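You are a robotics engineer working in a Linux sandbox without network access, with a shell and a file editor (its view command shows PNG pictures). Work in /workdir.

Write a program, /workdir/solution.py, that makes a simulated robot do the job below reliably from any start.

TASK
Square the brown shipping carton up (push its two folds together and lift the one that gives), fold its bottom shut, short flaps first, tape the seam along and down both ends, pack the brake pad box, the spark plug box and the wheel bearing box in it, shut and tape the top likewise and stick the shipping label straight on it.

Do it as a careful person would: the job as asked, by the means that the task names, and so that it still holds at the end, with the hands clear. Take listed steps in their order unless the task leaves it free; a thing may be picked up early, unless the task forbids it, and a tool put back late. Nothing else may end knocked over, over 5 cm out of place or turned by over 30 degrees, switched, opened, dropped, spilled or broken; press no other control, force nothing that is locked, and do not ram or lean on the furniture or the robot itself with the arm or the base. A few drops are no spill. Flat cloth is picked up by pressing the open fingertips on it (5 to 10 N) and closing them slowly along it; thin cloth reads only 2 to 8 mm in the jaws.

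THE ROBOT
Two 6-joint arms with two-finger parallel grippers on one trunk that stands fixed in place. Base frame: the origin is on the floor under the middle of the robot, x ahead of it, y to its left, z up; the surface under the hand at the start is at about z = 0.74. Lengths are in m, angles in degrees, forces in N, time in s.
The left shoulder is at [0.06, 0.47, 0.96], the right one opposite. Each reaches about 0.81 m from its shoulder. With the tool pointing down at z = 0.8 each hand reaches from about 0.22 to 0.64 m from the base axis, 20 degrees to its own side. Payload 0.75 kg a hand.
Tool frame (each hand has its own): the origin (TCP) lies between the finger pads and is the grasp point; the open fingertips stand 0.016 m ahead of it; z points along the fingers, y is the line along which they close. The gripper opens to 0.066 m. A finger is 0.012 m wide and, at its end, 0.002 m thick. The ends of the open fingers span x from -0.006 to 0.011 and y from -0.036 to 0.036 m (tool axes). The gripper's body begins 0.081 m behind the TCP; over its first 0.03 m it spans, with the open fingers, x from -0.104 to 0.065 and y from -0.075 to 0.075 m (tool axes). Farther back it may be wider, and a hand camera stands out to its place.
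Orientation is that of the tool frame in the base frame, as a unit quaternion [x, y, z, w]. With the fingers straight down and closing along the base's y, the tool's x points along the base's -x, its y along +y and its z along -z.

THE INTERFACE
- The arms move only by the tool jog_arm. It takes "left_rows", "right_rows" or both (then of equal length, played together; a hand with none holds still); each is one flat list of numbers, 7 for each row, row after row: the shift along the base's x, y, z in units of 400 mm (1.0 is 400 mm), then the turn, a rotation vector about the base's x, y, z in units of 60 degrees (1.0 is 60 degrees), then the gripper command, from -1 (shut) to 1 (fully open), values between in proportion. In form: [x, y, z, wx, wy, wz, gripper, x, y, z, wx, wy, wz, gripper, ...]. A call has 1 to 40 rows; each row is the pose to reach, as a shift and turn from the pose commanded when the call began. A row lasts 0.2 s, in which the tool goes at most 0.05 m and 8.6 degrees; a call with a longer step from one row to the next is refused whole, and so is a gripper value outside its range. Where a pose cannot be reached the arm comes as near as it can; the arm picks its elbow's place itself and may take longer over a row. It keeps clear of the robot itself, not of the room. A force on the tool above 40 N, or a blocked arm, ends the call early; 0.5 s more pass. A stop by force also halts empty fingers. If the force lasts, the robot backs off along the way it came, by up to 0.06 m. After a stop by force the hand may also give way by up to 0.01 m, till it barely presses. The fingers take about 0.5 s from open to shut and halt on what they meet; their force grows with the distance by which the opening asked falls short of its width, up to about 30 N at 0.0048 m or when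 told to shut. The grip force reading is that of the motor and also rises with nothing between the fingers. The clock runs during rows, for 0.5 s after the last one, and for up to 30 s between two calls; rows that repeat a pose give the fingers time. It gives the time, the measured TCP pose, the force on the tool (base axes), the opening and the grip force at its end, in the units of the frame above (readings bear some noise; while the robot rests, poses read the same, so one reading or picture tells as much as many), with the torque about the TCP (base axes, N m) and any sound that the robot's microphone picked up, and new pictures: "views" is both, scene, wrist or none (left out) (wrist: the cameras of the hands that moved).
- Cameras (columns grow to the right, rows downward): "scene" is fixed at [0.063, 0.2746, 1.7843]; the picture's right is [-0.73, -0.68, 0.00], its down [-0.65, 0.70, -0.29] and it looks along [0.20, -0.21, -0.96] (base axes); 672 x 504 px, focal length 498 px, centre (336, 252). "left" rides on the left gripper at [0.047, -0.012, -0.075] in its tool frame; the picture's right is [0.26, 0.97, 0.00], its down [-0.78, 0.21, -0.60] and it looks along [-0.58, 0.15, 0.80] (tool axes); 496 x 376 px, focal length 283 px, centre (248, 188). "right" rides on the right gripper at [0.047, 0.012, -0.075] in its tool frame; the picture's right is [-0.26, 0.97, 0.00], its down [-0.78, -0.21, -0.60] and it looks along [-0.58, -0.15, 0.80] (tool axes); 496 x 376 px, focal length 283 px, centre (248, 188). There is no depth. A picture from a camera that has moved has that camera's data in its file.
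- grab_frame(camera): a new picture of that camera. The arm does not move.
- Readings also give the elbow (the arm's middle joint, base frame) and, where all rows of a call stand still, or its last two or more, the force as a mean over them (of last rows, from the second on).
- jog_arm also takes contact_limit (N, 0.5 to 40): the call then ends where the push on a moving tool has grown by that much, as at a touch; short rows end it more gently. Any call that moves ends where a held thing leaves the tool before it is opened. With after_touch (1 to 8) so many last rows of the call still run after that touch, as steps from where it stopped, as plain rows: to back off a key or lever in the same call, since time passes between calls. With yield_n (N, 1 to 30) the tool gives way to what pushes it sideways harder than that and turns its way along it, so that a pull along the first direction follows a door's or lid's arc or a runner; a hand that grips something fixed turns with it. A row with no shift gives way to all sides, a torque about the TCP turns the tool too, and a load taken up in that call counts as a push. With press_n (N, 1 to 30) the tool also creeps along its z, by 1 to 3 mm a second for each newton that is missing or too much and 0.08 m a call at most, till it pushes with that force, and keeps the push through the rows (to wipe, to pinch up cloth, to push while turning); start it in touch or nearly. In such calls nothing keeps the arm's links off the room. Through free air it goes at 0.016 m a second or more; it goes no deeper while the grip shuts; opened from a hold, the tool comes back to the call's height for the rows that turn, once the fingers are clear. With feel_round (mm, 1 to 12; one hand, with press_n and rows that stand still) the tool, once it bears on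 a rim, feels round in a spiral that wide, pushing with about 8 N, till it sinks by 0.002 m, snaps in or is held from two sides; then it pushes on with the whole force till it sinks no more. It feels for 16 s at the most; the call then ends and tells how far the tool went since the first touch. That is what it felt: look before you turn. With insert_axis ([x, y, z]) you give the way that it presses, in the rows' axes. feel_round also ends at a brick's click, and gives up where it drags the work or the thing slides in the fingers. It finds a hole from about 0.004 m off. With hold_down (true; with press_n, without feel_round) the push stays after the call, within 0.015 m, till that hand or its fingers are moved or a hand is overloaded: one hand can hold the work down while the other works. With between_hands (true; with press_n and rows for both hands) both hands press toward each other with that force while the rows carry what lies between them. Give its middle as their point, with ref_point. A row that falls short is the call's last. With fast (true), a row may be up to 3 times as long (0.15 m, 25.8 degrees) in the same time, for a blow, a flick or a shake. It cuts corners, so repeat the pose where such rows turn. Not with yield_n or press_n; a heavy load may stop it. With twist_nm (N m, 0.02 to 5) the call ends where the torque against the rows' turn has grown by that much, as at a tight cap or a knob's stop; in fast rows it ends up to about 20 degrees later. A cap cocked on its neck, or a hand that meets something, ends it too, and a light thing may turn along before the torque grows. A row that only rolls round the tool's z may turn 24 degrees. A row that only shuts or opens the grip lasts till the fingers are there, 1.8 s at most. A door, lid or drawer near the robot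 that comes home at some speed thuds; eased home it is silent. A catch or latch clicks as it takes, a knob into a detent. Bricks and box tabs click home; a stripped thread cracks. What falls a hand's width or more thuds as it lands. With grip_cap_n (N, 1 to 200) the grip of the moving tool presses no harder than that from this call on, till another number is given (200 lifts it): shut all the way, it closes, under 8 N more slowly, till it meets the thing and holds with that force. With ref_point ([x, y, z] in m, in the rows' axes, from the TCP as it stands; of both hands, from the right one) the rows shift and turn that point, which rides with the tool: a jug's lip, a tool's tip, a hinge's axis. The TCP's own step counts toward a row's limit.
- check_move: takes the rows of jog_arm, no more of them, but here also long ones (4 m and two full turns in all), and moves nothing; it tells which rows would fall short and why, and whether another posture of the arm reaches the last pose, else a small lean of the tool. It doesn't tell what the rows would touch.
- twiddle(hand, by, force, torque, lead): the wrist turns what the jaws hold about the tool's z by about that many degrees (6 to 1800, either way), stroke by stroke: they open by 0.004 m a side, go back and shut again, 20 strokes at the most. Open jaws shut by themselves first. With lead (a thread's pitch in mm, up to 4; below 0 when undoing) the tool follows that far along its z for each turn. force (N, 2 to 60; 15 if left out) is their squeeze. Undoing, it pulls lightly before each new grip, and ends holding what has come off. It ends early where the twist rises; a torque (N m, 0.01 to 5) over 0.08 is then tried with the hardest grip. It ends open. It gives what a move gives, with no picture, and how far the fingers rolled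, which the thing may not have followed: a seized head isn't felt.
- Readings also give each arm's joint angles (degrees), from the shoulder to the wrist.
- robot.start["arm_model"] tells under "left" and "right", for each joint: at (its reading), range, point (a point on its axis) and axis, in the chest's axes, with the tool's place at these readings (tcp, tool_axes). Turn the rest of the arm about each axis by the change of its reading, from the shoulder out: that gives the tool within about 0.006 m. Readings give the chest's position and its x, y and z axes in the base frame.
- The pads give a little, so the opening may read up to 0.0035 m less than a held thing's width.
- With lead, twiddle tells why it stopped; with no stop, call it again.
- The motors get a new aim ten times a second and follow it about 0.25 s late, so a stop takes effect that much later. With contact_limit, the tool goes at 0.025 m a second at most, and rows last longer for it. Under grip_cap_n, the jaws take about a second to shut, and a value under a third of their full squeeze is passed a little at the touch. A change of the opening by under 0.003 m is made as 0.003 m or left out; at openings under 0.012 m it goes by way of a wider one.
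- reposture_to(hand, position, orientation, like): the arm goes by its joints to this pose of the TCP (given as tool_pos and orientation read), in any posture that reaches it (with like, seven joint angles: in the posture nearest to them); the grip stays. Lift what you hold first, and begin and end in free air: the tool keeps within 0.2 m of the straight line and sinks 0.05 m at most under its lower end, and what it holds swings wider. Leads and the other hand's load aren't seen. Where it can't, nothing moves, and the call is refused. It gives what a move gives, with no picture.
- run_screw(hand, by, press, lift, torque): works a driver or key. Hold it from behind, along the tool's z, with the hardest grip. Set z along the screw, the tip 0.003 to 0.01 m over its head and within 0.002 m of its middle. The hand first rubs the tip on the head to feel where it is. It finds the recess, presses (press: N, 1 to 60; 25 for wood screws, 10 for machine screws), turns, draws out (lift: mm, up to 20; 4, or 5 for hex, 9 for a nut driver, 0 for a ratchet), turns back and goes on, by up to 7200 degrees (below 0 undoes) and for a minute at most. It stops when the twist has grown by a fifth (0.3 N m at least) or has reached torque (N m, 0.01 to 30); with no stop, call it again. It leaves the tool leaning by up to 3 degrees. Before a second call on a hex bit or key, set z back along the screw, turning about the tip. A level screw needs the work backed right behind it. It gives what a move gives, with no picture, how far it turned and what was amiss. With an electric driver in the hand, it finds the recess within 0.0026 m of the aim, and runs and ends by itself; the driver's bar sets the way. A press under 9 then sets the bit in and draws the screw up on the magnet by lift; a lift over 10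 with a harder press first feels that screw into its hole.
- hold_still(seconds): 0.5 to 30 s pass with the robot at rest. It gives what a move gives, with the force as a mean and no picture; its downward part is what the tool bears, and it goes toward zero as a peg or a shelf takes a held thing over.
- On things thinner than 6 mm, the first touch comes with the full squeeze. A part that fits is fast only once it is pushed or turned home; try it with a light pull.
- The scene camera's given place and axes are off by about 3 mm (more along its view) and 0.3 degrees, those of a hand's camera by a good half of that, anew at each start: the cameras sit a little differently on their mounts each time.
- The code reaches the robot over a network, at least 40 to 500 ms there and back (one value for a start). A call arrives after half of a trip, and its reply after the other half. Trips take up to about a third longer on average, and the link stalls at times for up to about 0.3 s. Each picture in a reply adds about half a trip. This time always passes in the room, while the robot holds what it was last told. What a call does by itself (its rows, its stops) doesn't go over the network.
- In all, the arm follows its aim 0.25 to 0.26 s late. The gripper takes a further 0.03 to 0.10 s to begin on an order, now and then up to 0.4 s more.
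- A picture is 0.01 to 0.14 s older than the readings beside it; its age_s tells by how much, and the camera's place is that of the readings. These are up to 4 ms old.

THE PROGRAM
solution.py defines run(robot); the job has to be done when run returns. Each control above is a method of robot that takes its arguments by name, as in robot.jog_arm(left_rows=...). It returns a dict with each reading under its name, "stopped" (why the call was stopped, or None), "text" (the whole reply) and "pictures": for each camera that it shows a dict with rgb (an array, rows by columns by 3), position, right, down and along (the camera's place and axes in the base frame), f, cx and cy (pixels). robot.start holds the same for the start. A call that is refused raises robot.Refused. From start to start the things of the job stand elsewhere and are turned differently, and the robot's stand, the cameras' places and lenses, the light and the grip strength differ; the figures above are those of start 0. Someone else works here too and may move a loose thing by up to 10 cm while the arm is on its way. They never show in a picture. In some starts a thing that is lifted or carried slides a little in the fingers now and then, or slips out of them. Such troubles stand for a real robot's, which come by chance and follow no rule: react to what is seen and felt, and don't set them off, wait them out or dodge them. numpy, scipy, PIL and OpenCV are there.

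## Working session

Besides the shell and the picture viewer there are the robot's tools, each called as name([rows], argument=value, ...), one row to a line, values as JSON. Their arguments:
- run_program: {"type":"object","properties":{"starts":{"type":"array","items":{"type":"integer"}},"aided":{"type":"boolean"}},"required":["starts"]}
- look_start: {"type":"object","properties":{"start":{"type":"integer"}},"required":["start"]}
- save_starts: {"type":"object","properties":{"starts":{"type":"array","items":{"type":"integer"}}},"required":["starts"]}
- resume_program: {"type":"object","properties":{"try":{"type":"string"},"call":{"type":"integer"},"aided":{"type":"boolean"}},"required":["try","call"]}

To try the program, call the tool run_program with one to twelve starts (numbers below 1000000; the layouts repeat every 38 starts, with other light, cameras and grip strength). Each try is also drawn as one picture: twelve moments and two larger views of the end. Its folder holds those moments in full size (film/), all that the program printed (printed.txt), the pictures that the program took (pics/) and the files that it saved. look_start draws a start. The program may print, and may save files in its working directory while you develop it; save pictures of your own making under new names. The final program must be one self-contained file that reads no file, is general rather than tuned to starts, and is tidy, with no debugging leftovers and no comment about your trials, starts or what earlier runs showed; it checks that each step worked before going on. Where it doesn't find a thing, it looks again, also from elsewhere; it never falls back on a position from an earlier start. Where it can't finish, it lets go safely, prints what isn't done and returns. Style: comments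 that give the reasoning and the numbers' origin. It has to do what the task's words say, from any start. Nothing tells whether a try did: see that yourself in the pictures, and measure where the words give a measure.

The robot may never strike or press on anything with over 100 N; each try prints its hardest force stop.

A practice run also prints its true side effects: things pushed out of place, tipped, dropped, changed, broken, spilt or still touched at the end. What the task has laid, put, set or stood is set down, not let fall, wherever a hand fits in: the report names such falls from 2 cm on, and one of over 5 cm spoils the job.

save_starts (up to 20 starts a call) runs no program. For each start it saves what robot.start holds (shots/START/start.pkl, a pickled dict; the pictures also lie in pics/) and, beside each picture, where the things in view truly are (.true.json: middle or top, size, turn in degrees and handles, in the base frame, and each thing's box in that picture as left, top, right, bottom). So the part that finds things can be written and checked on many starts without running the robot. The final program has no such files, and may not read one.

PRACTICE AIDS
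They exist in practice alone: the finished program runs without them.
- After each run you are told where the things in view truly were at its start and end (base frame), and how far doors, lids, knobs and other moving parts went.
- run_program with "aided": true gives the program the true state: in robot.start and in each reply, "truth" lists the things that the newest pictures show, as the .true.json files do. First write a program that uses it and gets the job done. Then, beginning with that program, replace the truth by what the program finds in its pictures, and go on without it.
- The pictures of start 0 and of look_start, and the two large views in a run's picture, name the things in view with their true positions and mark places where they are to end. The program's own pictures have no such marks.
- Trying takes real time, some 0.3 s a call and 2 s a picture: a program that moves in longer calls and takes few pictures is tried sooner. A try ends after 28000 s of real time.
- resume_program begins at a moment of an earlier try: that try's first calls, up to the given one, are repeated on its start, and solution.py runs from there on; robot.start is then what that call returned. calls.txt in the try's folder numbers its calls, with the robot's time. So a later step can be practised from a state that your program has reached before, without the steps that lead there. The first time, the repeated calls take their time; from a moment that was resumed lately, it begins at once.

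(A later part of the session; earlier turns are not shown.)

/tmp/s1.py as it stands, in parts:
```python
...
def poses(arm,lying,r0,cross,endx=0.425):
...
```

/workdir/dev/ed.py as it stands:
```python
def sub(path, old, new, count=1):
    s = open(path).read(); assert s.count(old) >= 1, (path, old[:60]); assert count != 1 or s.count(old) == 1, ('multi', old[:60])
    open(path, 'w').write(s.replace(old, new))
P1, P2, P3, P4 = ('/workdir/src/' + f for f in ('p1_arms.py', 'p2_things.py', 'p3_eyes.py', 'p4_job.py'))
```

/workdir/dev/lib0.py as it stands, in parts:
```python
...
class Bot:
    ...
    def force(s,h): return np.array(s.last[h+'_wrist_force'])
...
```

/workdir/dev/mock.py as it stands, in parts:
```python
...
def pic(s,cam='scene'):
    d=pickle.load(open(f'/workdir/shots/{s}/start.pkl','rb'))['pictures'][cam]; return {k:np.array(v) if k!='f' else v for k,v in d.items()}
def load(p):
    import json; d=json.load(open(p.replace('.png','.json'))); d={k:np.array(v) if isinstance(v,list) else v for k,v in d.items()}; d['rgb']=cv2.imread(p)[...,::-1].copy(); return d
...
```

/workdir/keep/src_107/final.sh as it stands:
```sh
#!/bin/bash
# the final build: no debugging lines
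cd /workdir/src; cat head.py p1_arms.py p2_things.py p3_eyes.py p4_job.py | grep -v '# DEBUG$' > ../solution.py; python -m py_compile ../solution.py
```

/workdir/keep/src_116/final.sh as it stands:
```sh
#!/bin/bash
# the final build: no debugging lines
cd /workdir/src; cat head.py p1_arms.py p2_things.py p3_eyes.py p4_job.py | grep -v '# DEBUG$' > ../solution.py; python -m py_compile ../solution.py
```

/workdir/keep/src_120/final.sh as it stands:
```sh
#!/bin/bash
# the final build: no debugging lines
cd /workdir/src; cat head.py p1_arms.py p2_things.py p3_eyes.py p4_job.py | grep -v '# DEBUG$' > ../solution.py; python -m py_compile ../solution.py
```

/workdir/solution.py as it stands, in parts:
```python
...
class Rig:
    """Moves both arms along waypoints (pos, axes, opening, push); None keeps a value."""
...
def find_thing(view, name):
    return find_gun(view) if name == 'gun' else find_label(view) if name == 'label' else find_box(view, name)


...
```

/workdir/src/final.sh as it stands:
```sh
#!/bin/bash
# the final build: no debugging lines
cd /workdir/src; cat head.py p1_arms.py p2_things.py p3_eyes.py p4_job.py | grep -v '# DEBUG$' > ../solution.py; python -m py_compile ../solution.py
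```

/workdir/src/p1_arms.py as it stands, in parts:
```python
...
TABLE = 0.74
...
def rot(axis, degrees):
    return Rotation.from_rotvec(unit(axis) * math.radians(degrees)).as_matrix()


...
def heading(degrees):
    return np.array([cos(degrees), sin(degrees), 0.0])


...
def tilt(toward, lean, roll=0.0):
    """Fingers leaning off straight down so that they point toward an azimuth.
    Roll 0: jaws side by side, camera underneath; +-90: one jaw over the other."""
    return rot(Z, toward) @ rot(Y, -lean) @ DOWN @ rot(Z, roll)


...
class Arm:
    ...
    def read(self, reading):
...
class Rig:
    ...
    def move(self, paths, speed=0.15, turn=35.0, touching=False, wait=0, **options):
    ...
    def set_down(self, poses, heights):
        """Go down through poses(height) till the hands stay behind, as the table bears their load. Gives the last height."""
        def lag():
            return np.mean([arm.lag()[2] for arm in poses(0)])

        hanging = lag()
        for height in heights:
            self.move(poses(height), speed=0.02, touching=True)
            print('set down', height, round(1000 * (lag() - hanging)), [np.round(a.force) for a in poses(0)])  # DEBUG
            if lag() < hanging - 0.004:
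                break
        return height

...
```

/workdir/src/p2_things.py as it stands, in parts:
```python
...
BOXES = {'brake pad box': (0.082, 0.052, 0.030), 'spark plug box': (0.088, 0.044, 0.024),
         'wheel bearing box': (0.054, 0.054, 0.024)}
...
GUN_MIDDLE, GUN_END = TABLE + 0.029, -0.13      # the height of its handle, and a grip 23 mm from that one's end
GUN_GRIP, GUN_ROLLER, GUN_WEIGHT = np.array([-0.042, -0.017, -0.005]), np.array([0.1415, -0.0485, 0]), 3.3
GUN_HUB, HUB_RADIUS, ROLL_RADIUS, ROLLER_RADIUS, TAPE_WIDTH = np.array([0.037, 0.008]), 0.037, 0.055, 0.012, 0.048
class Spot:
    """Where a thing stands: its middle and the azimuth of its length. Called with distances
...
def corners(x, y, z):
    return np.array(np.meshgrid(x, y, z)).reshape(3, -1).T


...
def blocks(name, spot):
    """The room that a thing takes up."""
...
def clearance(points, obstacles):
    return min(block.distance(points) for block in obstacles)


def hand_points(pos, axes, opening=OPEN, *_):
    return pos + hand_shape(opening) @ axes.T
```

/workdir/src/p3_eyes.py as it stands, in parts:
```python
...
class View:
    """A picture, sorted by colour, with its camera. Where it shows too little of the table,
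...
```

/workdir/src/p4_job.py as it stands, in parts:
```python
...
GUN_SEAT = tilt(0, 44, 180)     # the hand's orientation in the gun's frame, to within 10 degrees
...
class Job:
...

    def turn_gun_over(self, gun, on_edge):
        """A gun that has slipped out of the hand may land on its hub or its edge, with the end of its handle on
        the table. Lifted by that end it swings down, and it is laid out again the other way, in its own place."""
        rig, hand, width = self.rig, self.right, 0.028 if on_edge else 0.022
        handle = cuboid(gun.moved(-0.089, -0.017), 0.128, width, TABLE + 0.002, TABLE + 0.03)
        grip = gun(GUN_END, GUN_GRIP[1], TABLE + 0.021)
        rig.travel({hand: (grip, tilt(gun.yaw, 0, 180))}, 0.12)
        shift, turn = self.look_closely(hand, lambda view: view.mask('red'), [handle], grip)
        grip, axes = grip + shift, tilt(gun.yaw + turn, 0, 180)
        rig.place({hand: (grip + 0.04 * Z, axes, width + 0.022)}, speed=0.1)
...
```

run_program(starts=[1057,1035])

```text
start 1057: the program ran to its end; ended at 706 s after 296 calls; force stops 0; side effects: none; picture: runs/121_start1057/film.png
truly, at the start (base frame, m): brown shipping carton middle [0.449, 0.052, 0.742], turned -109.0 degrees; brake pad box middle [0.396, 0.29, 0.755], turned 151.0 degrees; brown shipping carton inside top [0.406, 0.067, 0.828], turned -109.0 degrees; spark plug box middle [0.37, 0.416, 0.752], turned 0.0 degrees; wheel bearing box middle [0.32, -0.315, 0.752], turned -79.0 degrees; shipping label middle [0.551, 0.316, 0.815], turned -73.0 degrees; label feeder middle [0.576, 0.323, 0.777], turned -73.0 degrees; brown shipping carton back bottom flap middle [0.304, -0.077, 0.752], turned to 0.0 degrees (shut 90.0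, open 0.0); brown shipping carton back wall middle [0.392, -0.108, 0.752], turned to 178.0 degrees (shut 90.0, open 0.0); brown shipping carton front bottom flap middle [0.36, 0.083, 0.742], turned to 0.0 degrees (shut 90.0, open 0.0); brown shipping carton left bottom flap middle [0.375, 0.115, 0.749], turned to 0.0 degrees (shut 90.0, open 0.0); brown shipping carton left wall middle [0.46, 0.085, 0.749], turned to 2.0 degrees (shut 90.0, open 0.0); brown shipping carton back top flap middle [0.481, -0.139, 0.752], turned to 0.0 degrees (shut 90.0, open 0.0); brown shipping carton left top flap middle [0.545, 0.056, 0.749], turned to 0.0 degrees (shut 90.0, open 0.0); brown shipping carton front top flap middle [0.537, 0.021, 0.742], turned to 0.0 degrees (shut 90.0, open 0.0)
truly, at the end (base frame, m): brown shipping carton middle [0.315, -0.093, 0.876], turned -26.0 degrees; brake pad box middle [0.417, 0.288, 0.755], turned 151.0 degrees; brown shipping carton inside top [0.352, -0.014, 0.921], turned -26.0 degrees; spark plug box middle [0.37, 0.416, 0.752], turned 0.0 degrees; wheel bearing box middle [0.324, -0.314, 0.752], turned -79.0 degrees; shipping label middle [0.551, 0.316, 0.815], turned -73.0 degrees
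truly, parts that move: brown shipping carton back bottom flap turns from 90 (shut) to 0 (open) degrees: 0 at the start, -3.2 to 90.4 on the way, 90.3 at the end; brown shipping carton back wall turns from 90 (shut) to 0 (open) degrees: 178 at the start, 45 to 178 on the way, 92.3 at the end; brown shipping carton front bottom flap turns from 90 (shut) to 0 (open) degrees: 0 at the start, -4.4 to 90.4 on the way, 90.3 at the end; brown shipping carton left bottom flap turns from 90 (shut) to 0 (open) degrees: 0 at the start, 0 to 155.1 on the way, 94.7 at the end; brown shipping carton left wall turns from 90 (shut) to 0 (open) degrees: 2 at the start, 2 to 135 on the way, 87.7 at the end; brown shipping carton back top flap turns from 90 (shut) to 0 (open) degrees: 0 at the start, -0.7 to 3.2 on the way, -0.7 at the end; brown shipping carton left top flap turns from 90 (shut) to 0 (open) degrees: 0 at the start, 0 to 0 on the way, 0 at the end; brown shipping carton front top flap turns from 90 (shut) to 0 (open) degrees: 0 at the start, -0.7 to 4.4 on the way, 0 at the end
travel 664.1 p [0.2988, -0.066, 1.1662] F [2.0, 6.1, -1.4] M [-0.31, -0.12, 0.01] w 0.0218 q [ 62 -11   0 100  -9  34  61] 
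travel 673.4 p [0.4295, -0.2514, 1.1059] F [0.5, -1.0, -1.6] M [-0.21, 0.19, 0.1] w 0.0218 q [ 34 -19   0 131  36 -11 132] 
travel 679.3 p [0.4693, -0.3065, 1.0876] F [-4.4, -2.5, -3.4] M [-0.07, 0.35, 0.05] w 0.0218 q [ 29 -14   0 133  43 -24 158] 
travel 683.0 p [0.469, -0.3046, 0.8223] F [-2.4, -1.3, -0.5] M [-0.09, 0.3, -0.04] w 0.0218 q [ 29  20   0 133  40 -26 161] 
place 684.0 p [0.4671, -0.3044, 0.792] F [-4.8, -2.9, -0.8] M [-0.07, 0.19, -0.03] w 0.0218 q [ 30  25   0 131  41 -25 159] 
place 684.9 p [0.4667, -0.3041, 0.7904] F [0.4, 1.6, -1.2] M [-0.12, 0.39, 0.08] w 0.0218 q [ 29  26   0 131  40 -26 161] 
place 685.7 p [0.4669, -0.3075, 0.7892] F [-1.1, -0.1, -8.2] M [-0.05, 0.19, -0.08] w 0.0218 q [ 29  26   0 131  40 -25 161] 
place 686.6 p [0.4679, -0.3067, 0.791] F [0.0, -0.9, -8.7] M [-0.11, 0.34, 0.04] w 0.0218 q [ 29  26   0 131  39 -25 161] 
set_down 688.5 p [0.4647, -0.3075, 0.767] F [-4.2, -2.5, -2.3] M [-0.1, 0.19, -0.03] w 0.0218 q [ 29  29   0 129  42 -25 158] 
set_down 689.5 p [0.4654, -0.3066, 0.7642] F [-7.4, -4.2, 14.6] M [-0.46, 2.89, 0.29] w 0.0218 q [ 29  30   0 129  41 -25 160] 
set_down 690.6 p [0.4657, -0.3052, 0.7646] F [-11.3, -6.8, 32.3] M [-0.94, 5.55, 0.49] w 0.0218 q [ 29  30   0 129  40 -25 160] 
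grip 692.5 p [0.4692, -0.3035, 0.7666] F [-9.9, -5.1, 26.1] M [-0.63, 3.62, 0.35] w 0.0659 q [ 29  30   0 129  39 -26 161] 
hoist 694.4 p [0.4682, -0.3059, 0.9599] F [3.5, 1.1, -2.5] M [0.05, 0.03, 0.04] w 0.0659 q [ 29   0   0 137  40 -26 161]

start 1035: the program ran to its end; ended at 680 s after 274 calls; force stops 0; side effects: none; picture: runs/121_start1035/film.png
truly, at the start (base frame, m): brown shipping carton middle [0.363, 0.169, 0.742], turned -78.0 degrees; brake pad box middle [0.427, 0.396, 0.755], turned -38.0 degrees; brown shipping carton inside top [0.32, 0.16, 0.828], turned -78.0 degrees; spark plug box middle [0.311, 0.361, 0.752], turned 68.0 degrees; wheel bearing box middle [0.264, -0.198, 0.752], turned -86.0 degrees; shipping label middle [0.559, 0.378, 0.815], turned -97.0 degrees; brown shipping carton back bottom flap middle [0.306, -0.016, 0.752], turned to 0.0 degrees (shut 90.0, open 0.0); brown shipping carton front bottom flap middle [0.272, 0.15, 0.742], turned to 0.0 degrees (shut 90.0, open 0.0); brown shipping carton back wall middle [0.398, 0.003, 0.752], turned to 178.0 degrees (shut 90.0, open 0.0); brown shipping carton left bottom flap middle [0.268, 0.185, 0.749], turned to 0.0 degrees (shut 90.0, open 0.0); brown shipping carton left wall middle [0.356, 0.203, 0.749], turned to 2.0 degrees (shut 90.0, open 0.0); brown shipping carton back top flap middle [0.49, 0.022, 0.752], turned to 0.0 degrees (shut 90.0, open 0.0); brown shipping carton front top flap middle [0.455, 0.188, 0.742], turned to 0.0 degrees (shut 90.0, open 0.0); brown shipping carton left top flap middle [0.444, 0.222, 0.749], turned to 0.0 degrees (shut 90.0, open 0.0); label feeder middle [0.585, 0.374, 0.777], turned -97.0 degrees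; red tape gun middle [0.505, -0.258, 0.769], turned 5.0 degrees
truly, at the end (base frame, m): brown shipping carton middle [0.322, -0.099, 0.876], turned -24.0 degrees; brake pad box middle [0.427, 0.396, 0.755], turned -38.0 degrees; brown shipping carton inside top [0.357, -0.02, 0.921], turned -24.0 degrees; spark plug box middle [0.311, 0.361, 0.752], turned 68.0 degrees; wheel bearing box middle [0.264, -0.198, 0.752], turned -86.0 degrees; shipping label middle [0.559, 0.378, 0.815], turned -97.0 degrees
truly, parts that move: brown shipping carton back bottom flap turns from 90 (shut) to 0 (open) degrees: 0 at the start, -4.7 to 90.4 on the way, 90.4 at the end; brown shipping carton front bottom flap turns from 90 (shut) to 0 (open) degrees: 0 at the start, -6.2 to 90.4 on the way, 90.3 at the end; brown shipping carton back wall turns from 90 (shut) to 0 (open) degrees: 178 at the start, 45 to 178 on the way, 92.3 at the end; brown shipping carton left bottom flap turns from 90 (shut) to 0 (open) degrees: 0 at the start, 0 to 152.9 on the way, 93.2 at the end; brown shipping carton left wall turns from 90 (shut) to 0 (open) degrees: 2 at the start, 2 to 135 on the way, 87.7 at the end; brown shipping carton back top flap turns from 90 (shut) to 0 (open) degrees: 0 at the start, -2 to 2.7 on the way, -0.7 at the end; brown shipping carton front top flap turns from 90 (shut) to 0 (open) degrees: 0 at the start, -0.2 to 4.3 on the way, 0.6 at the end; brown shipping carton left top flap turns from 90 (shut) to 0 (open) degrees: 0 at the start, 0 to 0 on the way, -0 at the end
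travel 637.3 p [0.3045, -0.065, 1.1647] F [4.2, 7.2, -0.2] M [-0.32, -0.1, 0.03] w 0.0218 q [60 -9  0 96 -4 39 62] 
travel 646.2 p [0.4327, -0.2226, 1.0974] F [-0.1, 0.7, -1.0] M [-0.23, 0.23, 0.04] w 0.0216 q [ 36 -15   0 128  40  -9 136] 
travel 651.7 p [0.4677, -0.2631, 1.0801] F [-4.7, -1.5, -2.6] M [-0.07, 0.35, 0.02] w 0.0216 q [ 33 -11   0 129  46 -21 159] 
travel 655.5 p [0.4639, -0.2628, 0.8194] F [-4.1, -3.6, -2.0] M [-0.14, 0.22, -0.02] w 0.0216 q [ 34  22   0 129  47 -22 159] 
place 656.7 p [0.4654, -0.2655, 0.7866] F [-4.3, -2.4, 1.0] M [-0.15, 0.27, 0.0] w 0.0216 q [ 34  27   0 126  47 -21 158] 
place 657.6 p [0.4658, -0.2653, 0.7871] F [4.0, 1.6, -4.9] M [-0.13, 0.42, 0.06] w 0.0216 q [ 34  27   0 126  47 -22 159] 
place 658.5 p [0.4634, -0.2651, 0.7858] F [3.8, 1.0, -6.5] M [-0.16, 0.23, -0.02] w 0.0216 q [ 34  27   0 127  46 -22 159] 
place 659.4 p [0.4631, -0.2642, 0.7852] F [1.1, 1.8, -7.5] M [-0.12, 0.42, 0.05] w 0.0216 q [ 34  27   0 127  45 -21 160] 
set_down 661.3 p [0.461, -0.2678, 0.7642] F [-4.2, -2.5, -0.3] M [-0.1, 0.26, 0.01] w 0.0216 q [ 34  30   0 125  49 -21 156] 
set_down 662.4 p [0.4606, -0.2672, 0.7582] F [-3.2, -2.2, 0.5] M [-0.1, 0.44, 0.03] w 0.0216 q [ 34  32   0 125  48 -21 157] 
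set_down 663.5 p [0.4631, -0.2665, 0.7563] F [-3.0, -2.4, 2.8] M [-0.14, 0.36, 0.01] w 0.0216 q [ 34  32   0 125  47 -22 159] 
grip 665.7 p [0.466, -0.2658, 0.7583] F [-2.8, -2.0, 3.1] M [0.0, -0.07, -0.09] w 0.066 q [ 34  32   0 124  47 -22 159] 
hoist 667.6 p [0.465, -0.2631, 0.9568] F [2.9, 1.1, -2.4] M [0.0, -0.03, -0.01] w 0.066 q [ 34   2   0 133  48 -23 158]
```

```bash
cd /workdir && sed -n 60,135p src/p2_things.py; grep -n "set_down\|gun_home" src/*.py; grep -n "def gun_bodies" -A14 src/p3_eyes.py; grep -n "def locate" -A28 src/p4_job.py
```

```text
# Points round the flat carton, from the middle of the long wall that lies on the table.
FLAT_RIM = np.vstack([corners(np.linspace(-1, 1, 21), [-1, 1], [0]), corners([-1, 1], np.linspace(-1, 1, 15), [0])]
                     ) * [FLAT_SPAN, FLAT_DEPTH, 0] + [HALF_WIDE, 0, TABLE + 0.005]


def hand_shape(opening):
    """Points on the hand, in the tool frame: the tapering fingers, their rail, the motor and
    the two lumps beside it."""
    fingers = [corners([-0.006 - 0.25 * b, 0.002, 0.009 + 0.25 * b], np.outer([-1, 1], [opening / 2, opening / 2 + 0.003 + 0.42 * b]),
                       [TIP[2] - b]) for b in np.linspace(0, 0.07, 6)]
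    return np.vstack(fingers + [corners([-0.025, 0, 0.025], np.linspace(-0.075, 0.075, 7), [-0.081, -0.106]),
                                corners([-0.104, -0.082, -0.06], [-0.021, 0.021], [-0.105, -0.135]),
                                corners([0.037, 0.062], [-0.025, 0, 0.025], [-0.065, -0.088]),
                                corners([-0.032, 0.032], [-0.032, 0.032], [-0.14, -0.18, -0.225])])


class Block:
    """A box-shaped obstacle that reaches down to the floor."""

    def __init__(self, spot, length, width, top):
        self.middle, self.axes, self.half = spot(0, 0, top / 2), spot.axes, np.array([length, width, top]) / 2

    def distance(self, points):
        """From the nearest of these points; below zero inside."""
        beyond = np.abs((points - self.middle) @ self.axes) - self.half
        return (np.linalg.norm(np.maximum(beyond, 0), axis=-1) + np.minimum(beyond.max(axis=-1), 0)).min()


# The robot's own platform ends at x = 0.16 and z = 0.83, and the arms' feet stand on it.
# The robot keeps its hands 21 mm off these.
PLATFORM = [Block(Spot((-0.119, 0), 0), 0.6, 1.6, 0.845)] + [Block(Spot((0.06, y), 0), 0.23, 0.17, 0.93) for y in (-0.47, 0.47)]


def blocks(name, spot):
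    """The room that a thing takes up."""
    if name in BOXES:
        return [Block(spot, *BOXES[name][:2], TABLE + BOXES[name][2])]
    if name == 'label':
        return [Block(spot, *LABEL, TABLE + FEEDER[2]), Block(spot.moved(FEEDER_BEHIND), *FEEDER[:2], TABLE + FEEDER[2])]
    top = 2 * GUN_MIDDLE - TABLE
    return [Block(spot.moved(-0.089, -0.017), 0.128, 0.024, GUN_MIDDLE + 0.013), Block(spot.moved(0.12, -0.03), 0.07, 0.066, top)] + [
        Block(spot.moved(*GUN_HUB, turn), 0.104, 0.058, top) for turn in (0, 60, 120)]


def clearance(points, obstacles):
    return min(block.distance(points) for block in obstacles)


def hand_points(pos, axes, opening=OPEN, *_):
    return pos + hand_shape(opening) @ axes.T
src/p1_arms.py:417:    def set_down(self, poses, heights):
src/p4_job.py:20:        self.carton = self.work = self.edge = self.view = self.gun_home = self.seat = None
src/p4_job.py:455:        lift = self.rig.set_down(lambda lift: clamp(1, lift, 0, 9), (0.007, 0, -0.008))
src/p4_job.py:490:        if side in ('edge', 'plate') and self.gun_home:
src/p4_job.py:500:        self.gun_home = self.gun_home or Spot(np.maximum(grip[:2], [0.362, -1]), gun.yaw + turn)      # nearer, the hand meets the platform
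src/p4_job.py:527:            home = self.gun_home
src/p4_job.py:540:        rig, hand, grip, axes = self.rig, self.right, self.gun_home(0, 0, GUN_MIDDLE + GUN_GRIP[2]), rot(Z, self.gun_home.yaw) @ GUN_SEAT
src/p4_job.py:544:        rig.set_down(lambda height: {hand: (grip + height * Z, axes)}, (0.007, 0.002, -0.003))
255:def gun_bodies(x, y, yaw):
256-    """The red parts of the gun: its handle and the hub of its roll."""
257-    spot = Spot((x, y), yaw)
258-    hub = np.array([spot(GUN_HUB[0] + HUB_RADIUS * cos(a), GUN_HUB[1] + HUB_RADIUS * sin(a), 0.796) for a in range(0, 360, 20)])
259-    return [cuboid(spot.moved(-0.089, -0.017), 0.128, 0.022, GUN_MIDDLE - 0.014, GUN_MIDDLE + 0.014), hub]
260-
261-
262-def tape_bodies():
263-    """The roll, the tape that runs from it, and the roller, in the gun's axes from its grip."""
264-    def drum(centre, radius):
265-        return np.array([np.r_[centre[:2], z] + radius * heading(a) for a in range(0, 360, 15) for z in (-TAPE_WIDTH / 2, TAPE_WIDTH / 2)])
266-
267-    roller = drum(GUN_ROLLER, ROLLER_RADIUS)
268-    return [body - GUN_GRIP for body in (drum(GUN_HUB, ROLL_RADIUS), np.vstack([roller, drum(GUN_HUB + 0.05 * heading(45)[:2], 0.005)]))]
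269-
102:    def locate(self, name, view=None):
103-        """Where a loose thing is now. What the scene camera can't see is sought with the hands'
104-        cameras, beginning where the likeliest match was."""
105-        spot, share = find_thing(view or self.scene(), name)
106-        self.report(name, spot, share)  # DEBUG
107-        outlooks = [np.array([x, y * side, 1.05]) for x, y in ((0.3, 0.25), (0.42, 0.25), (0.3, 0.42), (0.42, 0.42)) for side in (1, -1)]
108-        outlooks.sort(key=lambda place: np.linalg.norm(place + 0.05 * X - spot.centre))
109-        while share < 0.5:
110-            if not outlooks:
111-                raise Trouble(f'the {name} is not to be seen')
112-            arm = self.left if outlooks[0][1] > 0 else self.right
113-            self.park(*(a for a in self.arms if a is not arm))
114-            self.rig.travel({arm: (outlooks.pop(0), tilt(0, -10), OPEN)})
115-            spot, share = find_thing(View(self.rig.look(arm.name)), name)
116-            self.report(name, spot, share)  # DEBUG
117-        self.things[name] = spot
118-        return spot
119-
120-    def look_closely(self, arm, mask, bodies, point, rise=0.0):
121-        """Find a thing, given as its mask(view) and its bodies where it is thought to be, with the camera of the hand
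122-        that is about to take it. That cancels the errors of the scene camera and of the arm's readings.
123-        Gives what to add to a point of the thing, and to its yaw, to get the hand's aim."""
124-        view = View(self.rig.look(arm.name))
125-        shift, turn, share = view.fit_pose(mask(view), bodies, point, rise)
126-        if share < 0.5:
127-            raise Trouble('it is not where it was seen')
128-        return shift, turn
129-
130-    def find_carton(self, *states, view=None):
```

```bash
cd /workdir && cat dev/lib.py | head -50; cat dev/ed.py; ls shots | head -60 | tr '\n' ' '; ls shots/31 shots/31/pics; grep -n "def steps" -A32 src/p4_job.py
```

```text
import sys, json, glob, os, pickle
import numpy as np, cv2
src = ''.join(open('/workdir/src/' + f).read() for f in ('p1_arms.py', 'dbg.py', 'p2_things.py', 'p3_eyes.py', 'p4_job.py', 'dbg_eyes.py'))
exec(compile(src, 'sol', 'exec'), globals())
def pic(path):
    d = json.load(open(path[:-4] + '.json')); d = d.get('camera', d) if isinstance(d.get('camera'), dict) else d
    d['rgb'] = cv2.imread(path)[..., ::-1].copy()
    for k in ('position', 'right', 'down', 'along'): d[k] = np.array(d[k], float)
    return d
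os.makedirs('/tmp/w', exist_ok=True); os.chdir('/tmp/w')
def sub(path, old, new, count=1):
    s = open(path).read(); assert s.count(old) >= 1, (path, old[:60]); assert count != 1 or s.count(old) == 1, ('multi', old[:60])
    open(path, 'w').write(s.replace(old, new))
P1, P2, P3, P4 = ('/workdir/src/' + f for f in ('p1_arms.py', 'p2_things.py', 'p3_eyes.py', 'p4_job.py'))
0 1 10 11 12 13 14 15 16 17 18 19 2 20 21 22 23 24 25 26 27 28 29 3 30 31 32 33 34 35 36 37 4 5 6 7 8 9 shots/31:
pics
start.pkl

shots/31/pics:
000_left.json
000_left.png
000_left.true.json
000_right.json
000_right.png
000_right.true.json
000_scene.json
000_scene.png
000_scene.true.json
758:    def steps(self):
759-        return [('square the carton up', self.square),
760-                ('stand it up', self.stand_up),
761-                ('turn it', self.bring_to_work),
762-                ("fold the bottom's short flaps", self.fold_short_flaps),
763-                ("fold the bottom's long flaps", self.fold_long_flaps),
764-                ('tape the bottom', self.tape_seam),
765-                ('put the gun down', self.tidy_gun),
766-                ('turn the carton over', self.turn_over),
767-                ('set it straight', self.bring_to_work),
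768-                ('pack the brake pad box', lambda: self.pack('brake pad box', -1, FLOOR)),
769-                ('pack the spark plug box', lambda: self.pack('spark plug box', 1, FLOOR)),
770-                ('pack the wheel bearing box', lambda: self.pack('wheel bearing box', 1, FLOOR + BOXES['spark plug box'][2])),
771-                ("fold the top's short flaps", self.fold_short_flaps),
772-                ("fold the top's long flaps", self.fold_long_flaps),
773-                ('tape the top', self.tape_seam),
774-                ('stick the label on', self.stick_label),
775-                ('put the gun back', self.tidy_gun)]
776-
777-
778-class Strip:
779-    """One strip of tape: up the far wall, along the seam and down the near wall, while the left hand
780-    holds the flaps down. The tape takes hold from about 5 N on a wall and 9 N on the springy top, with
781-    the roller square to the card and within some 15 mm of the seam. It is heard to rip off the roll
782-    every 26 mm, and to snap when it is cut. The gun is a long lever on the arm's errors, so the left
783-    hand's camera has to tell where the roller is."""
784-
785-    END = HALF_LONG + BOARD + ROLLER_RADIUS     # where the roller's axis is when it runs on a wall
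786-    STEEP = 63                                  # with less rake, the blade is near the wall; with more, the hand meets the platform
787-
788-    def __init__(self, job, carton):
789-        self.job, self.rig, self.left, self.right, self.carton = job, job.rig, job.left, job.right, carton
790-        self.top = job.hinge + BOARD
```

```bash
cd /workdir && cat > /tmp/g1.py <<'E'
exec(open('/workdir/dev/lib.py').read())
out={}
for s in range(38):
    v=View(pic(f'/workdir/shots/{s}/pics/000_scene.png'))
    T={}
    for f in glob.glob(f'/workdir/shots/{s}/pics/*.true.json'):
        j=json.load(open(f))
        for t in (j if isinstance(j,list) else j.get('things',j.get('truth'))): T[t['name']]=t
    out[s]=T
pickle.dump(out,open('/tmp/T.pkl','wb'))
print(out[31].keys()); print(out[0].get('red tape gun'))
print([s for s in out if 'red tape gun' not in out[s]], [(s,n) for s in out for n in BOXES if n not in out[s]])
E
python /tmp/g1.py; ls dev/*.pkl dev/*.json 2>/dev/null; sed -n 1,60p dev/mock.py; cat dev/mockall.sh
```

```text
dict_keys(['brown shipping carton', 'brake pad box', 'brown shipping carton inside', 'spark plug box', 'wheel bearing box', 'shipping label', 'brown shipping carton back bottom flap', 'brown shipping carton back wall', 'brown shipping carton front bottom flap', 'brown shipping carton left bottom flap', 'brown shipping carton left wall', 'brown shipping carton back top flap', 'label feeder', 'brown shipping carton front top flap', 'brown shipping carton left top flap', 'red tape gun'])
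{'name': 'red tape gun', 'centre': [0.389, -0.254, 0.769], 'size': [0.307, 0.125, 0.058], 'yaw': 22.0, 'tilt': 0, 'foot_top_z': [0.74, 0.798], 'handles': [[0.309, -0.305, 0.769]]}
[3, 9, 10, 11, 13, 15, 16, 20, 25, 32, 35] []
dev/cal102.pkl
dev/cal102b.pkl
dev/probe.pkl
"""offline kinematic check: load the debug build with an ideal rig and ideal eyes"""
import sys, pickle, numpy as np, types, os, subprocess
sys.path.insert(0,'/workdir/dev')
src=''.join(open('/workdir/src/'+f).read() for f in ['p1_arms.py','dbg.py','p2_things.py','p3_eyes.py','p4_job.py','dbg_eyes.py'])
open('/tmp/built.py','w').write(src); sys.path.insert(0,'/tmp')
import built as S
from built import *
from layouts import things
def pic(s,cam='scene'):
    d=pickle.load(open(f'/workdir/shots/{s}/start.pkl','rb'))['pictures'][cam]; return {k:np.array(v) if k!='f' else v for k,v in d.items()}
def load(p):
    import json; d=json.load(open(p.replace('.png','.json'))); d={k:np.array(v) if isinstance(v,list) else v for k,v in d.items()}; d['rgb']=cv2.imread(p)[...,::-1].copy(); return d
def flat_of(T):
    for k,d in (('',0.085),(' back wall',-0.085),(' left wall',0.12),(' right wall',-0.12)):
        n='brown shipping carton'+k
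        if n in T:
            yaw=next(T[m]['yaw'] for m in ('brown shipping carton','brown shipping carton inside') if m in T)
            return Spot(T[n]['centre'],yaw).moved(d)
def known(T):
    o={n:Spot(T[n]['centre'],T[n]['yaw']) for n in BOXES}; o['label']=Spot(T['shipping label']['centre'],T['shipping label']['yaw']+90)
    if 'red tape gun' in T: o['gun']=Spot(T['red tape gun']['centre'],T['red tape gun']['yaw'])
    return o
GUNS={3:(447,-349,-5),9:(507,-256,6),10:(384,-381,11),11:(520,-352,25),13:(472,-318,-5),15:(385,-331,10),16:(479,-383,-1),20:(470,-500,30),25:(604,-359,-14),32:(410,-352,0),35:(486,-377,21)}
EDGES={**{s:0.25 for s in (2,7,8,12,16,22,25,29,30,31,33,34,35,37)},19:0.3}
class FakeRobot:
    def __init__(s,n): s.start=pickle.load(open(f'/workdir/shots/{n}/start.pkl','rb'))
    def reposture_to(s,**k): raise RuntimeError('reposture')
S.DATA.append({}); LOG=[]; LEAN={}; SW=[0]; SWING=float(os.environ.get('SWING',0))
def play(self,wanted,options):
    n=len(next(iter(wanted.values())))
    for i in range(n):
        for a,st in wanted.items():
            pos,axes,a.grip,a.push,a.slack,a.aim=st[i]; a.command=(pos,axes); a.pos,a.axes=a.aim; a.joints=a.inverse(a.pos,a.axes,a.joints); a.width=a.grip
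            if a.grip==0 and ('grip_cap_n' in options or a.holding): a.width=self.next_width
        LOG.append((self.stage,[(a.pos,a.axes,a.joints.copy(),a.grip,a.load,a.command) for a in self.arms],self.free,self.job.state()))
    self.time+=0.2*n+0.8; CLIPS.clear(); self.heard+=['rip']
def mock(n,edge=None):
    S.print=lambda *a,**k:None
    S.Rig.play=play; S.Rig.stage=''; S.Rig.free=False; S.Rig.wait=lambda s,t:setattr(s,'time',s.time+t); S.Rig.look=lambda *a:None; S.View=lambda *a:None
    if not hasattr(S.Rig,'travel0'):
        S.Rig.travel0=S.Rig.travel
        def travel(s,*g): s.free=True; s.travel0(*g); s.free=False
        S.Rig.travel=travel
    if not hasattr(S.Arm,'wr0'):
        S.Arm.wr0=S.Arm.within_reach
        def wr(a,pos,axes,*r,**kw):
            o=a.wr0(pos,axes,*r,**kw); d=np.linalg.norm(turn_between(axes,o[1]))
            if d>1: k=(LOG[-1][0][:2] if LOG else '',a.name[0]); LEAN[k]=max(LEAN.get(k,(0,0)),(round(d),round(float(pos[2]),3)))
            return o
        S.Arm.within_reach=wr
    LEAN.clear()
    if not hasattr(S.Strip,'seam0'):
        S.Strip.seam0=S.Strip.seam
        def seam(s): s.job.flaps=SHUT; s.seam0()
        S.Strip.seam=seam
    S.find_errors=lambda *a:(np.full((2,6),1e-6),np.zeros(3),1); S.find_box=lambda *a:(None,0); S.find_stuck_label=lambda v,n,t:(n,1); S.Job.confirm=S.Job.show_tape=S.Job.check=S.Job.check_gun=S.Job.report=lambda *a:None; S.show=S.keep=lambda *a:None
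    T=things(n); K=known(T); flat=[flat_of(T).moved(-0.085),2]
    if 'gun' not in K: g=GUNS[n]; K['gun']=Spot(np.array(g[:2])/1000,g[2])
    S.find_table_edge=lambda v:edge or EDGES.get(n,0.2); S.find_lying=lambda v:(flat[0],flat[1],1); S.Strip.sight_ahead=lambda s:s.hover(0.125,0.04,0) or 0; S.Strip.view=lambda *a:0; S.find_roller=lambda v,c,p:(p-SWING*c.v*(len(LOG)>SW[0]+60 and not SW.__setitem__(0,len(LOG))),1)
    j=S.Job(FakeRobot(n)); j.rig.job=j; j.flaps=None; S.Job.seat=None; j.notes=[]
#!/bin/bash
cd /workdir; (python dev/mock.py $(seq 0 18) > /tmp/m0.txt 2>&1 & sleep 2; python dev/mock.py $(seq 19 37) > /tmp/m1.txt 2>&1; wait)
cat /tmp/m0.txt /tmp/m1.txt | sed -E "s/\| ([0-9]{2})[a-z' ]{6,14}\//| \1\//g; s/'//g; s/cost 0.0//" | cut -c1-${1:-200}
```

```bash
cd /workdir && cat > /tmp/g2.py <<'E'
exec(open('/workdir/dev/lib.py').read())
out=pickle.load(open('/tmp/T.pkl','rb'))
GUNS={3:(447,-349,-5),9:(507,-256,6),10:(384,-381,11),11:(520,-352,25),13:(472,-318,-5),15:(385,-331,10),16:(479,-383,-1),20:(470,-500,30),25:(604,-359,-14),32:(410,-352,0),35:(486,-377,21)}
for s,T in out.items():
    K={n:Spot(T[n]['centre'],T[n]['yaw']) for n in BOXES}
    if 'shipping label' in T: K['label']=Spot(T['shipping label']['centre'],T['shipping label']['yaw']+90)
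    gun=Spot(T['red tape gun']['centre'],T['red tape gun']['yaw']) if 'red tape gun' in T else Spot(np.array(GUNS[s][:2])/1000,GUNS[s][2])
    grip=gun(*GUN_GRIP[:2],GUN_MIDDLE+GUN_GRIP[2]); dx=max(0.362-grip[0],0)
    obs=[b for n,sp in K.items() for b in blocks(n,sp)]
    home=Spot(gun.centre+dx*X,gun.yaw)
    rim=np.array([home(a,b,TABLE) for a in np.linspace(-0.153,-0.025,9) for b in (-0.029,-0.005)]+[home(*(np.array(GUN_HUB)+0.055*heading(a)[:2]),TABLE) for a in range(0,360,20)]+[home(a,b,TABLE) for a in (0.085,0.12,0.155) for b in (-0.063,0.003)])
    take=hand_points(grip,tilt(gun.yaw,np.interp(grip[0],[0.3,0.375],[17,38]),180))
    back=hand_points(grip+dx*X,rot(Z,gun.yaw)@GUN_SEAT)
    print(s,'grip',np.round(grip[:2],3),'dx %.0f'%(dx*1e3),'gun %.0f'%(1e3*clearance(rim,obs)),'take %.0f'%(1e3*clearance(take,obs)),'back %.0f'%(1e3*clearance(back,obs)))
E
python /tmp/g2.py
```

```text
0 grip [ 0.356 -0.285] dx 6 gun 12 take 30 back 24
1 grip [ 0.344 -0.405] dx 18 gun 48 take 50 back 42
2 grip [ 0.395 -0.334] dx 0 gun 53 take 51 back 48
3 grip [ 0.404 -0.362] dx 0 gun 90 take 75 back 74
4 grip [ 0.394 -0.455] dx 0 gun 44 take 41 back 35
5 grip [ 0.378 -0.461] dx 0 gun 128 take 104 back 103
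6 grip [ 0.395 -0.28 ] dx 0 gun 66 take 38 back 32
7 grip [ 0.444 -0.405] dx 0 gun 44 take 41 back 35
8 grip [ 0.444 -0.355] dx 0 gun 44 take 41 back 35
9 grip [ 0.467 -0.277] dx 0 gun 83 take 58 back 55
10 grip [ 0.346 -0.406] dx 16 gun 50 take 50 back 45
11 grip [ 0.489 -0.385] dx 0 gun 228 take 178 back 175
12 grip [ 0.444 -0.305] dx 0 gun 44 take 41 back 35
13 grip [ 0.429 -0.331] dx 0 gun 87 take 64 back 57
14 grip [ 0.394 -0.355] dx 0 gun 44 take 41 back 35
15 grip [ 0.347 -0.355] dx 15 gun 48 take 51 back 42
16 grip [ 0.437 -0.399] dx 0 gun 39 take 37 back 31
17 grip [ 0.43  -0.301] dx 0 gun 108 take 64 back 61
18 grip [ 0.344 -0.355] dx 18 gun 48 take 50 back 42
19 grip [ 0.544 -0.341] dx 0 gun 72 take 60 back 58
20 grip [ 0.442 -0.536] dx 0 gun 232 take 243 back 243
21 grip [ 0.344 -0.355] dx 18 gun 48 take 50 back 42
22 grip [ 0.444 -0.305] dx 0 gun 44 take 41 back 35
23 grip [ 0.448 -0.342] dx 0 gun 171 take 129 back 127
24 grip [ 0.368 -0.476] dx 0 gun 7 take 3 back 2
25 grip [ 0.559 -0.365] dx 0 gun 100 take 63 back 50
26 grip [ 0.394 -0.305] dx 0 gun 44 take 41 back 35
27 grip [ 0.394 -0.405] dx 0 gun 44 take 41 back 35
28 grip [ 0.421 -0.355] dx 0 gun 31 take 21 back 10
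29 grip [ 0.479 -0.345] dx 0 gun 62 take 53 back 50
30 grip [ 0.442 -0.366] dx 0 gun 69 take 46 back 42
31 grip [ 0.464 -0.316] dx 0 gun 3 take 19 back 3
32 grip [ 0.368 -0.369] dx 0 gun 28 take 8 back 7
33 grip [ 0.444 -0.255] dx 0 gun 44 take 41 back 35
34 grip [ 0.501 -0.392] dx 0 gun 84 take 68 back 66
35 grip [ 0.453 -0.408] dx 0 gun 117 take 73 back 71
36 grip [ 0.424 -0.309] dx 0 gun 12 take 19 back 3
37 grip [ 0.444 -0.305] dx 0 gun 44 take 41 back 35
```

```bash
cd /workdir && sed -n 20,58p src/p2_things.py && python - <<'E'
exec(open('/workdir/dev/ed.py').read())
sub(P2, '''        return (np.linalg.norm(np.maximum(beyond, 0), axis=-1) + np.minimum(beyond.max(axis=-1), 0)).min()
''', '''        return (np.linalg.norm(np.maximum(beyond, 0), axis=-1) + np.minimum(beyond.max(axis=-1), 0)).min()

    def rim(self):
        return self.middle + corners(np.linspace(-1, 1, 5), [-1, 1], [0]) * self.half @ self.axes.T
''')
sub(P4, '''        self.gun_home = self.gun_home or Spot(np.maximum(grip[:2], [0.362, -1]), gun.yaw + turn)      # nearer, the hand meets the platform
''', '''        self.gun_home = self.gun_home or Spot(grip + self.gun_offset(gun), gun.yaw + turn)
''')
sub(P4, '''    def turn_gun_over(self, gun, on_edge):
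''', '''    def gun_offset(self, gun):
        """How far from its place it is put back, so that neither it nor the hand comes down on a neighbour."""
        grip, obstacles = gun(*GUN_GRIP[:2], GUN_MIDDLE + GUN_GRIP[2]), self.obstacles('gun')
        points = np.vstack([hand_points(grip, rot(Z, gun.yaw) @ GUN_SEAT)] + [block.rim() for block in blocks('gun', gun)])
        least = [0.362 - grip[0], -1, 0]        # nearer, the hand meets the platform
        return max((np.maximum(distance * heading(a), least) for distance in (0, 0.01, 0.02) for a in range(0, 360, 45)),
                   key=lambda shift: min(clearance(points + shift, obstacles), 0.018) - 0.1 * np.linalg.norm(shift))

    def turn_gun_over(self, gun, on_edge):
''')
sub(P1, '''        """Go down through poses(height) till the hands stay behind, as the table bears their load. Gives the last height."""
        def lag():
            return np.mean([arm.lag()[2] for arm in poses(0)])

        hanging = lag()
        for height in heights:
            self.move(poses(height), speed=0.02, touching=True)
''', '''        """Go down through poses(height) till the hands stay behind, as the table bears their load, or are
        pushed up by more than the joints' friction accounts for. Gives the last height."""
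        def lag():
            return np.mean([arm.lag()[2] for arm in poses(0)])

        hanging, pushes = lag(), []
        for height in heights:
            self.move(poses(height), speed=0.02, touching=True)
            pushes.append(np.mean([arm.force[2] for arm in poses(0)]))
''')
sub(P1, '''            if lag() < hanging - 0.004:
''', '''            if lag() < hanging - 0.004 or pushes[-1] > min(pushes[0], 8) + 12:
''')
E
grep -n "self.force\|\.force" src/p1_arms.py src/p4_job.py | grep -v DEBUG; grep -n "def heading" -A3 src/*.py
cat >> /tmp/g2.py <<'E'
    j=Job.__new__(Job); j.things=K; o=j.gun_offset(gun)
    print('     offset',np.round(o*1e3),'gun %.0f'%(1e3*clearance(rim-dx*X+o,obs)),'back %.0f'%(1e3*clearance(back-dx*X+o,obs)))
E
python /tmp/g2.py | paste - - | grep -v "offset \[-\?0\. *-\?0\. *0\.\]"
```

```text
class Spot:
    """Where a thing stands: its middle and the azimuth of its length. Called with distances
    along it and across it and a height, it gives that point."""

    def __init__(self, centre, yaw):
        self.centre, self.yaw = np.array([centre[0], centre[1], 0.0]), yaw
        self.u, self.v, self.axes = heading(yaw), heading(yaw + 90), rot(Z, yaw)

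    def __call__(self, along, across, height):
        return self.centre + along * self.u + across * self.v + height * Z
    def __repr__(self):  # DEBUG
        return f'({self.centre[0]:.4f},{self.centre[1]:.4f},{self.yaw:.1f})'  # DEBUG

    def placed(self, points):
        return self.centre + points @ self.axes.T

    def moved(self, along, across=0.0, turn=0.0):
        return Spot(self(along, across, 0), self.yaw + turn)

    def toward(self, other, share):
        return Spot(self.centre + share * (other.centre - self.centre), self.yaw + share * (other.yaw - self.yaw))

    def facing(self, yaw, period=180):
        """The same place, named by that one of its equal turns which is nearest to yaw."""
        return Spot(self.centre, yaw + wrap(self.yaw - yaw, period))


def on_flap(carton, out, hinge, angle, radius, gap=BOARD):
    """A point just outside the flap on the side toward out, and the flap's normal there.
    The angle counts inward from upright. The short flaps hinge one board lower."""
    short = abs(out @ carton.u) > 0.5
    normal = sin(angle) * Z + cos(angle) * out
    point = carton(0, 0, hinge - BOARD * short) + (HALF_LONG if short else HALF_WIDE) * out
    return point + radius * (cos(angle) * Z - sin(angle) * out) + gap * normal, normal


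def corners(x, y, z):
    return np.array(np.meshgrid(x, y, z)).reshape(3, -1).T
src/p1_arms.py:426:            pushes.append(np.mean([arm.force[2] for arm in poses(0)]))
src/p1_arms.py:41:def heading(degrees):
src/p1_arms.py-42-    return np.array([cos(degrees), sin(degrees), 0.0])
src/p1_arms.py-43-
src/p1_arms.py-44-
0 grip [ 0.356 -0.285] dx 6 gun 12 take 30 back 24	     offset [ 6. -7.  0.] gun 18 back 24
1 grip [ 0.344 -0.405] dx 18 gun 48 take 50 back 42	     offset [18.  0.  0.] gun 48 back 42
10 grip [ 0.346 -0.406] dx 16 gun 50 take 50 back 45	     offset [16.  0.  0.] gun 50 back 45
15 grip [ 0.347 -0.355] dx 15 gun 48 take 51 back 42	     offset [15.  0.  0.] gun 48 back 42
18 grip [ 0.344 -0.355] dx 18 gun 48 take 50 back 42	     offset [18.  0.  0.] gun 48 back 42
21 grip [ 0.344 -0.355] dx 18 gun 48 take 50 back 42	     offset [18.  0.  0.] gun 48 back 42
24 grip [ 0.368 -0.476] dx 0 gun 7 take 3 back 2	     offset [20.  0.  0.] gun 11 back 11
28 grip [ 0.421 -0.355] dx 0 gun 31 take 21 back 10	     offset [ -0. -10.   0.] gun 38 back 20
32 grip [ 0.368 -0.369] dx 0 gun 28 take 8 back 7	     offset [20.  0.  0.] gun 28 back 14
36 grip [ 0.424 -0.309] dx 0 gun 12 take 19 back 3	     offset [ -0. -20.   0.] gun 20 back 11
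```

```bash
cd /workdir && python /tmp/g2.py | paste - - | grep "^3[01]\|^2 "; grep -n "force" src/p1_arms.py | head -20
```

```text
2 grip [ 0.395 -0.334] dx 0 gun 53 take 51 back 48	     offset [0. 0. 0.] gun 53 back 48
30 grip [ 0.442 -0.366] dx 0 gun 69 take 46 back 42	     offset [0. 0. 0.] gun 69 back 42
31 grip [ 0.464 -0.316] dx 0 gun 3 take 19 back 3	     offset [0. 0. 0.] gun 3 back 3
113:        self.push = np.zeros(3)         # the force that the tool is to exert,
121:        self.force = np.array(reading[self.name + '_wrist_force'], float)  # DEBUG
426:            pushes.append(np.mean([arm.force[2] for arm in poses(0)]))
427:            print('set down', height, round(1000 * (lag() - hanging)), [np.round(a.force) for a in poses(0)])  # DEBUG
```

```bash
cd /workdir && cat >> /tmp/g2.py <<'E'
    if s==31:
        points = np.vstack([hand_points(grip, rot(Z, gun.yaw) @ GUN_SEAT)] + [block.rim() for block in blocks('gun', gun)])
        print('DBG',gun,K,[(a,round(1e3*clearance(points+0.02*heading(a),obs))) for a in range(0,360,45)], clearance(points,obs), clearance(points,j.obstacles('gun')), file=sys.stderr)
E
python /tmp/g2.py >/dev/null
```

```text
DBG (0.5060,-0.2980,1.0) {'brake pad box': (0.3960,0.2900,151.0), 'spark plug box': (0.3700,0.4160,0.0), 'wheel bearing box': (0.3200,-0.3150,-79.0), 'label': (0.5510,0.3160,17.0)} [(0, 3), (45, 3), (90, 3), (135, -8), (180, -12), (225, -9), (270, 3), (315, 3)] 0.0031150256794578897 0.0031150256794578897
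```

```bash
cd /workdir && python - <<'E'
exec(open('/workdir/dev/ed.py').read())
sub(P1, "self.force = np.array(reading[self.name + '_wrist_force'], float)  # DEBUG", "self.force = np.array(reading[self.name + '_wrist_force'], float)")
sub(P4, '''        points = np.vstack([hand_points(grip, rot(Z, gun.yaw) @ GUN_SEAT)] + [block.rim() for block in blocks('gun', gun)])
''', '''        points = np.vstack([hand_points(grip, tilt(gun.yaw, 38, 180))] + [block.rim() for block in blocks('gun', gun)])
''')
sub(P4, '''        rig, hand, grip, axes = self.rig, self.right, self.gun_home(0, 0, GUN_MIDDLE + GUN_GRIP[2]), rot(Z, self.gun_home.yaw) @ GUN_SEAT
''', '''        """It is level when the hand leans 44 degrees, but then the hand's body comes down as low as a box's top."""
        rig, hand, grip = self.rig, self.right, self.gun_home(0, 0, GUN_MIDDLE + GUN_GRIP[2])
        axes = max((tilt(self.gun_home.yaw, lean, 180) for lean in (44, 41, 38)),
                   key=lambda axes: min(clearance(hand_points(grip, axes), self.obstacles('gun')), 0.018))
''')
E
grep -n "del self.things\|things.pop\|self.things\[" src/p4_job.py; sed -n 116,126p src/p1_arms.py
sed -i '/if s==31/,$d' /tmp/g2.py; cat >> /tmp/g2.py <<'E'
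    print('    leans',[round(1e3*clearance(hand_points(grip+o,tilt(gun.yaw,l,180)),obs)) for l in (44,41,38)])
E
python /tmp/g2.py | paste - - - | grep "^0 \|^24\|^28\|^31\|^32\|^36"
```

```text
117:        self.things[name] = spot
237:        near = [name for name in BOXES if clearance(needed, blocks(name, self.things[name])) < 0.009]
599:        rig, box, (length, width, height) = self.rig, self.things[name], BOXES[name]
703:        del self.things[name]
        self.holding = None
        self.learn()

    def read(self, reading):
        self.told = np.array(reading[self.name + '_tool_pos'], float), Rotation.from_quat(reading[self.name + '_orientation']).as_matrix()
        self.force = np.array(reading[self.name + '_wrist_force'], float)
        self.width = reading[self.name + '_width']
        q = np.delete(reading[self.name + '_joint angles'], 2).astype(float)
        q[[0, 3, 5]] *= -self.side      # the left arm counts its rolling joints the other way
        self.joints = self.inverse(*self.told, q) + self.errors
        self.pos, self.axes = self.forward(self.joints)
0 grip [ 0.356 -0.285] dx 6 gun 12 take 30 back 24	     offset [ 6. -7.  0.] gun 18 back 24	    leans [24, 27, 30]
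24 grip [ 0.368 -0.476] dx 0 gun 7 take 3 back 2	     offset [20.  0.  0.] gun 11 back 11	    leans [11, 13, 14]
28 grip [ 0.421 -0.355] dx 0 gun 31 take 21 back 10	     offset [0. 0. 0.] gun 31 back 10	    leans [10, 15, 21]
31 grip [ 0.464 -0.316] dx 0 gun 3 take 19 back 3	     offset [20.  0.  0.] gun 23 back 3	    leans [3, 11, 19]
32 grip [ 0.368 -0.369] dx 0 gun 28 take 8 back 7	     offset [20.  0.  0.] gun 28 back 14	    leans [14, 16, 17]
36 grip [ 0.424 -0.309] dx 0 gun 12 take 19 back 3	     offset [10.  0.  0.] gun 22 back 3	    leans [3, 11, 19]
```

```bash
cd /workdir && src/final.sh && cat >> solution.py <<'E'


# ---- probe
import traceback
_note, _ret, LOUD = Rig.note, Job.return_gun, []
def note(self, r):
    _note(self, r)
    st = [f.name for f in traceback.extract_stack()]
    if 'set_down' in st or LOUD and 'grip' in st:
        print('gun' if LOUD else 'carton', 'z', r['right_tool_pos'][2], 'Fz', r['right_wrist_force'][2], r['left_wrist_force'][2], 'My', r['right_moment'][1], end=' | ')
Rig.note = note
def ret(self):
    LOUD.append(1); print()
    try: _ret(self)
    finally: LOUD.clear(); print()
Job.return_gun = ret
_off = Job.gun_offset
def off(self, gun):
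    o = _off(self, gun); print('gun at', np.round(gun.centre, 3), round(gun.yaw), 'offset', np.round(o, 3)); return o
Job.gun_offset = off
_tidy = Job.tidy_gun
def tidy(self):
    _tidy(self); g, _ = find_thing(self.view, 'gun'); print('gun now', np.round(g.centre, 3), round(g.yaw))
Job.tidy_gun = tidy
E
python -m py_compile solution.py
```

```text
(no output)
```

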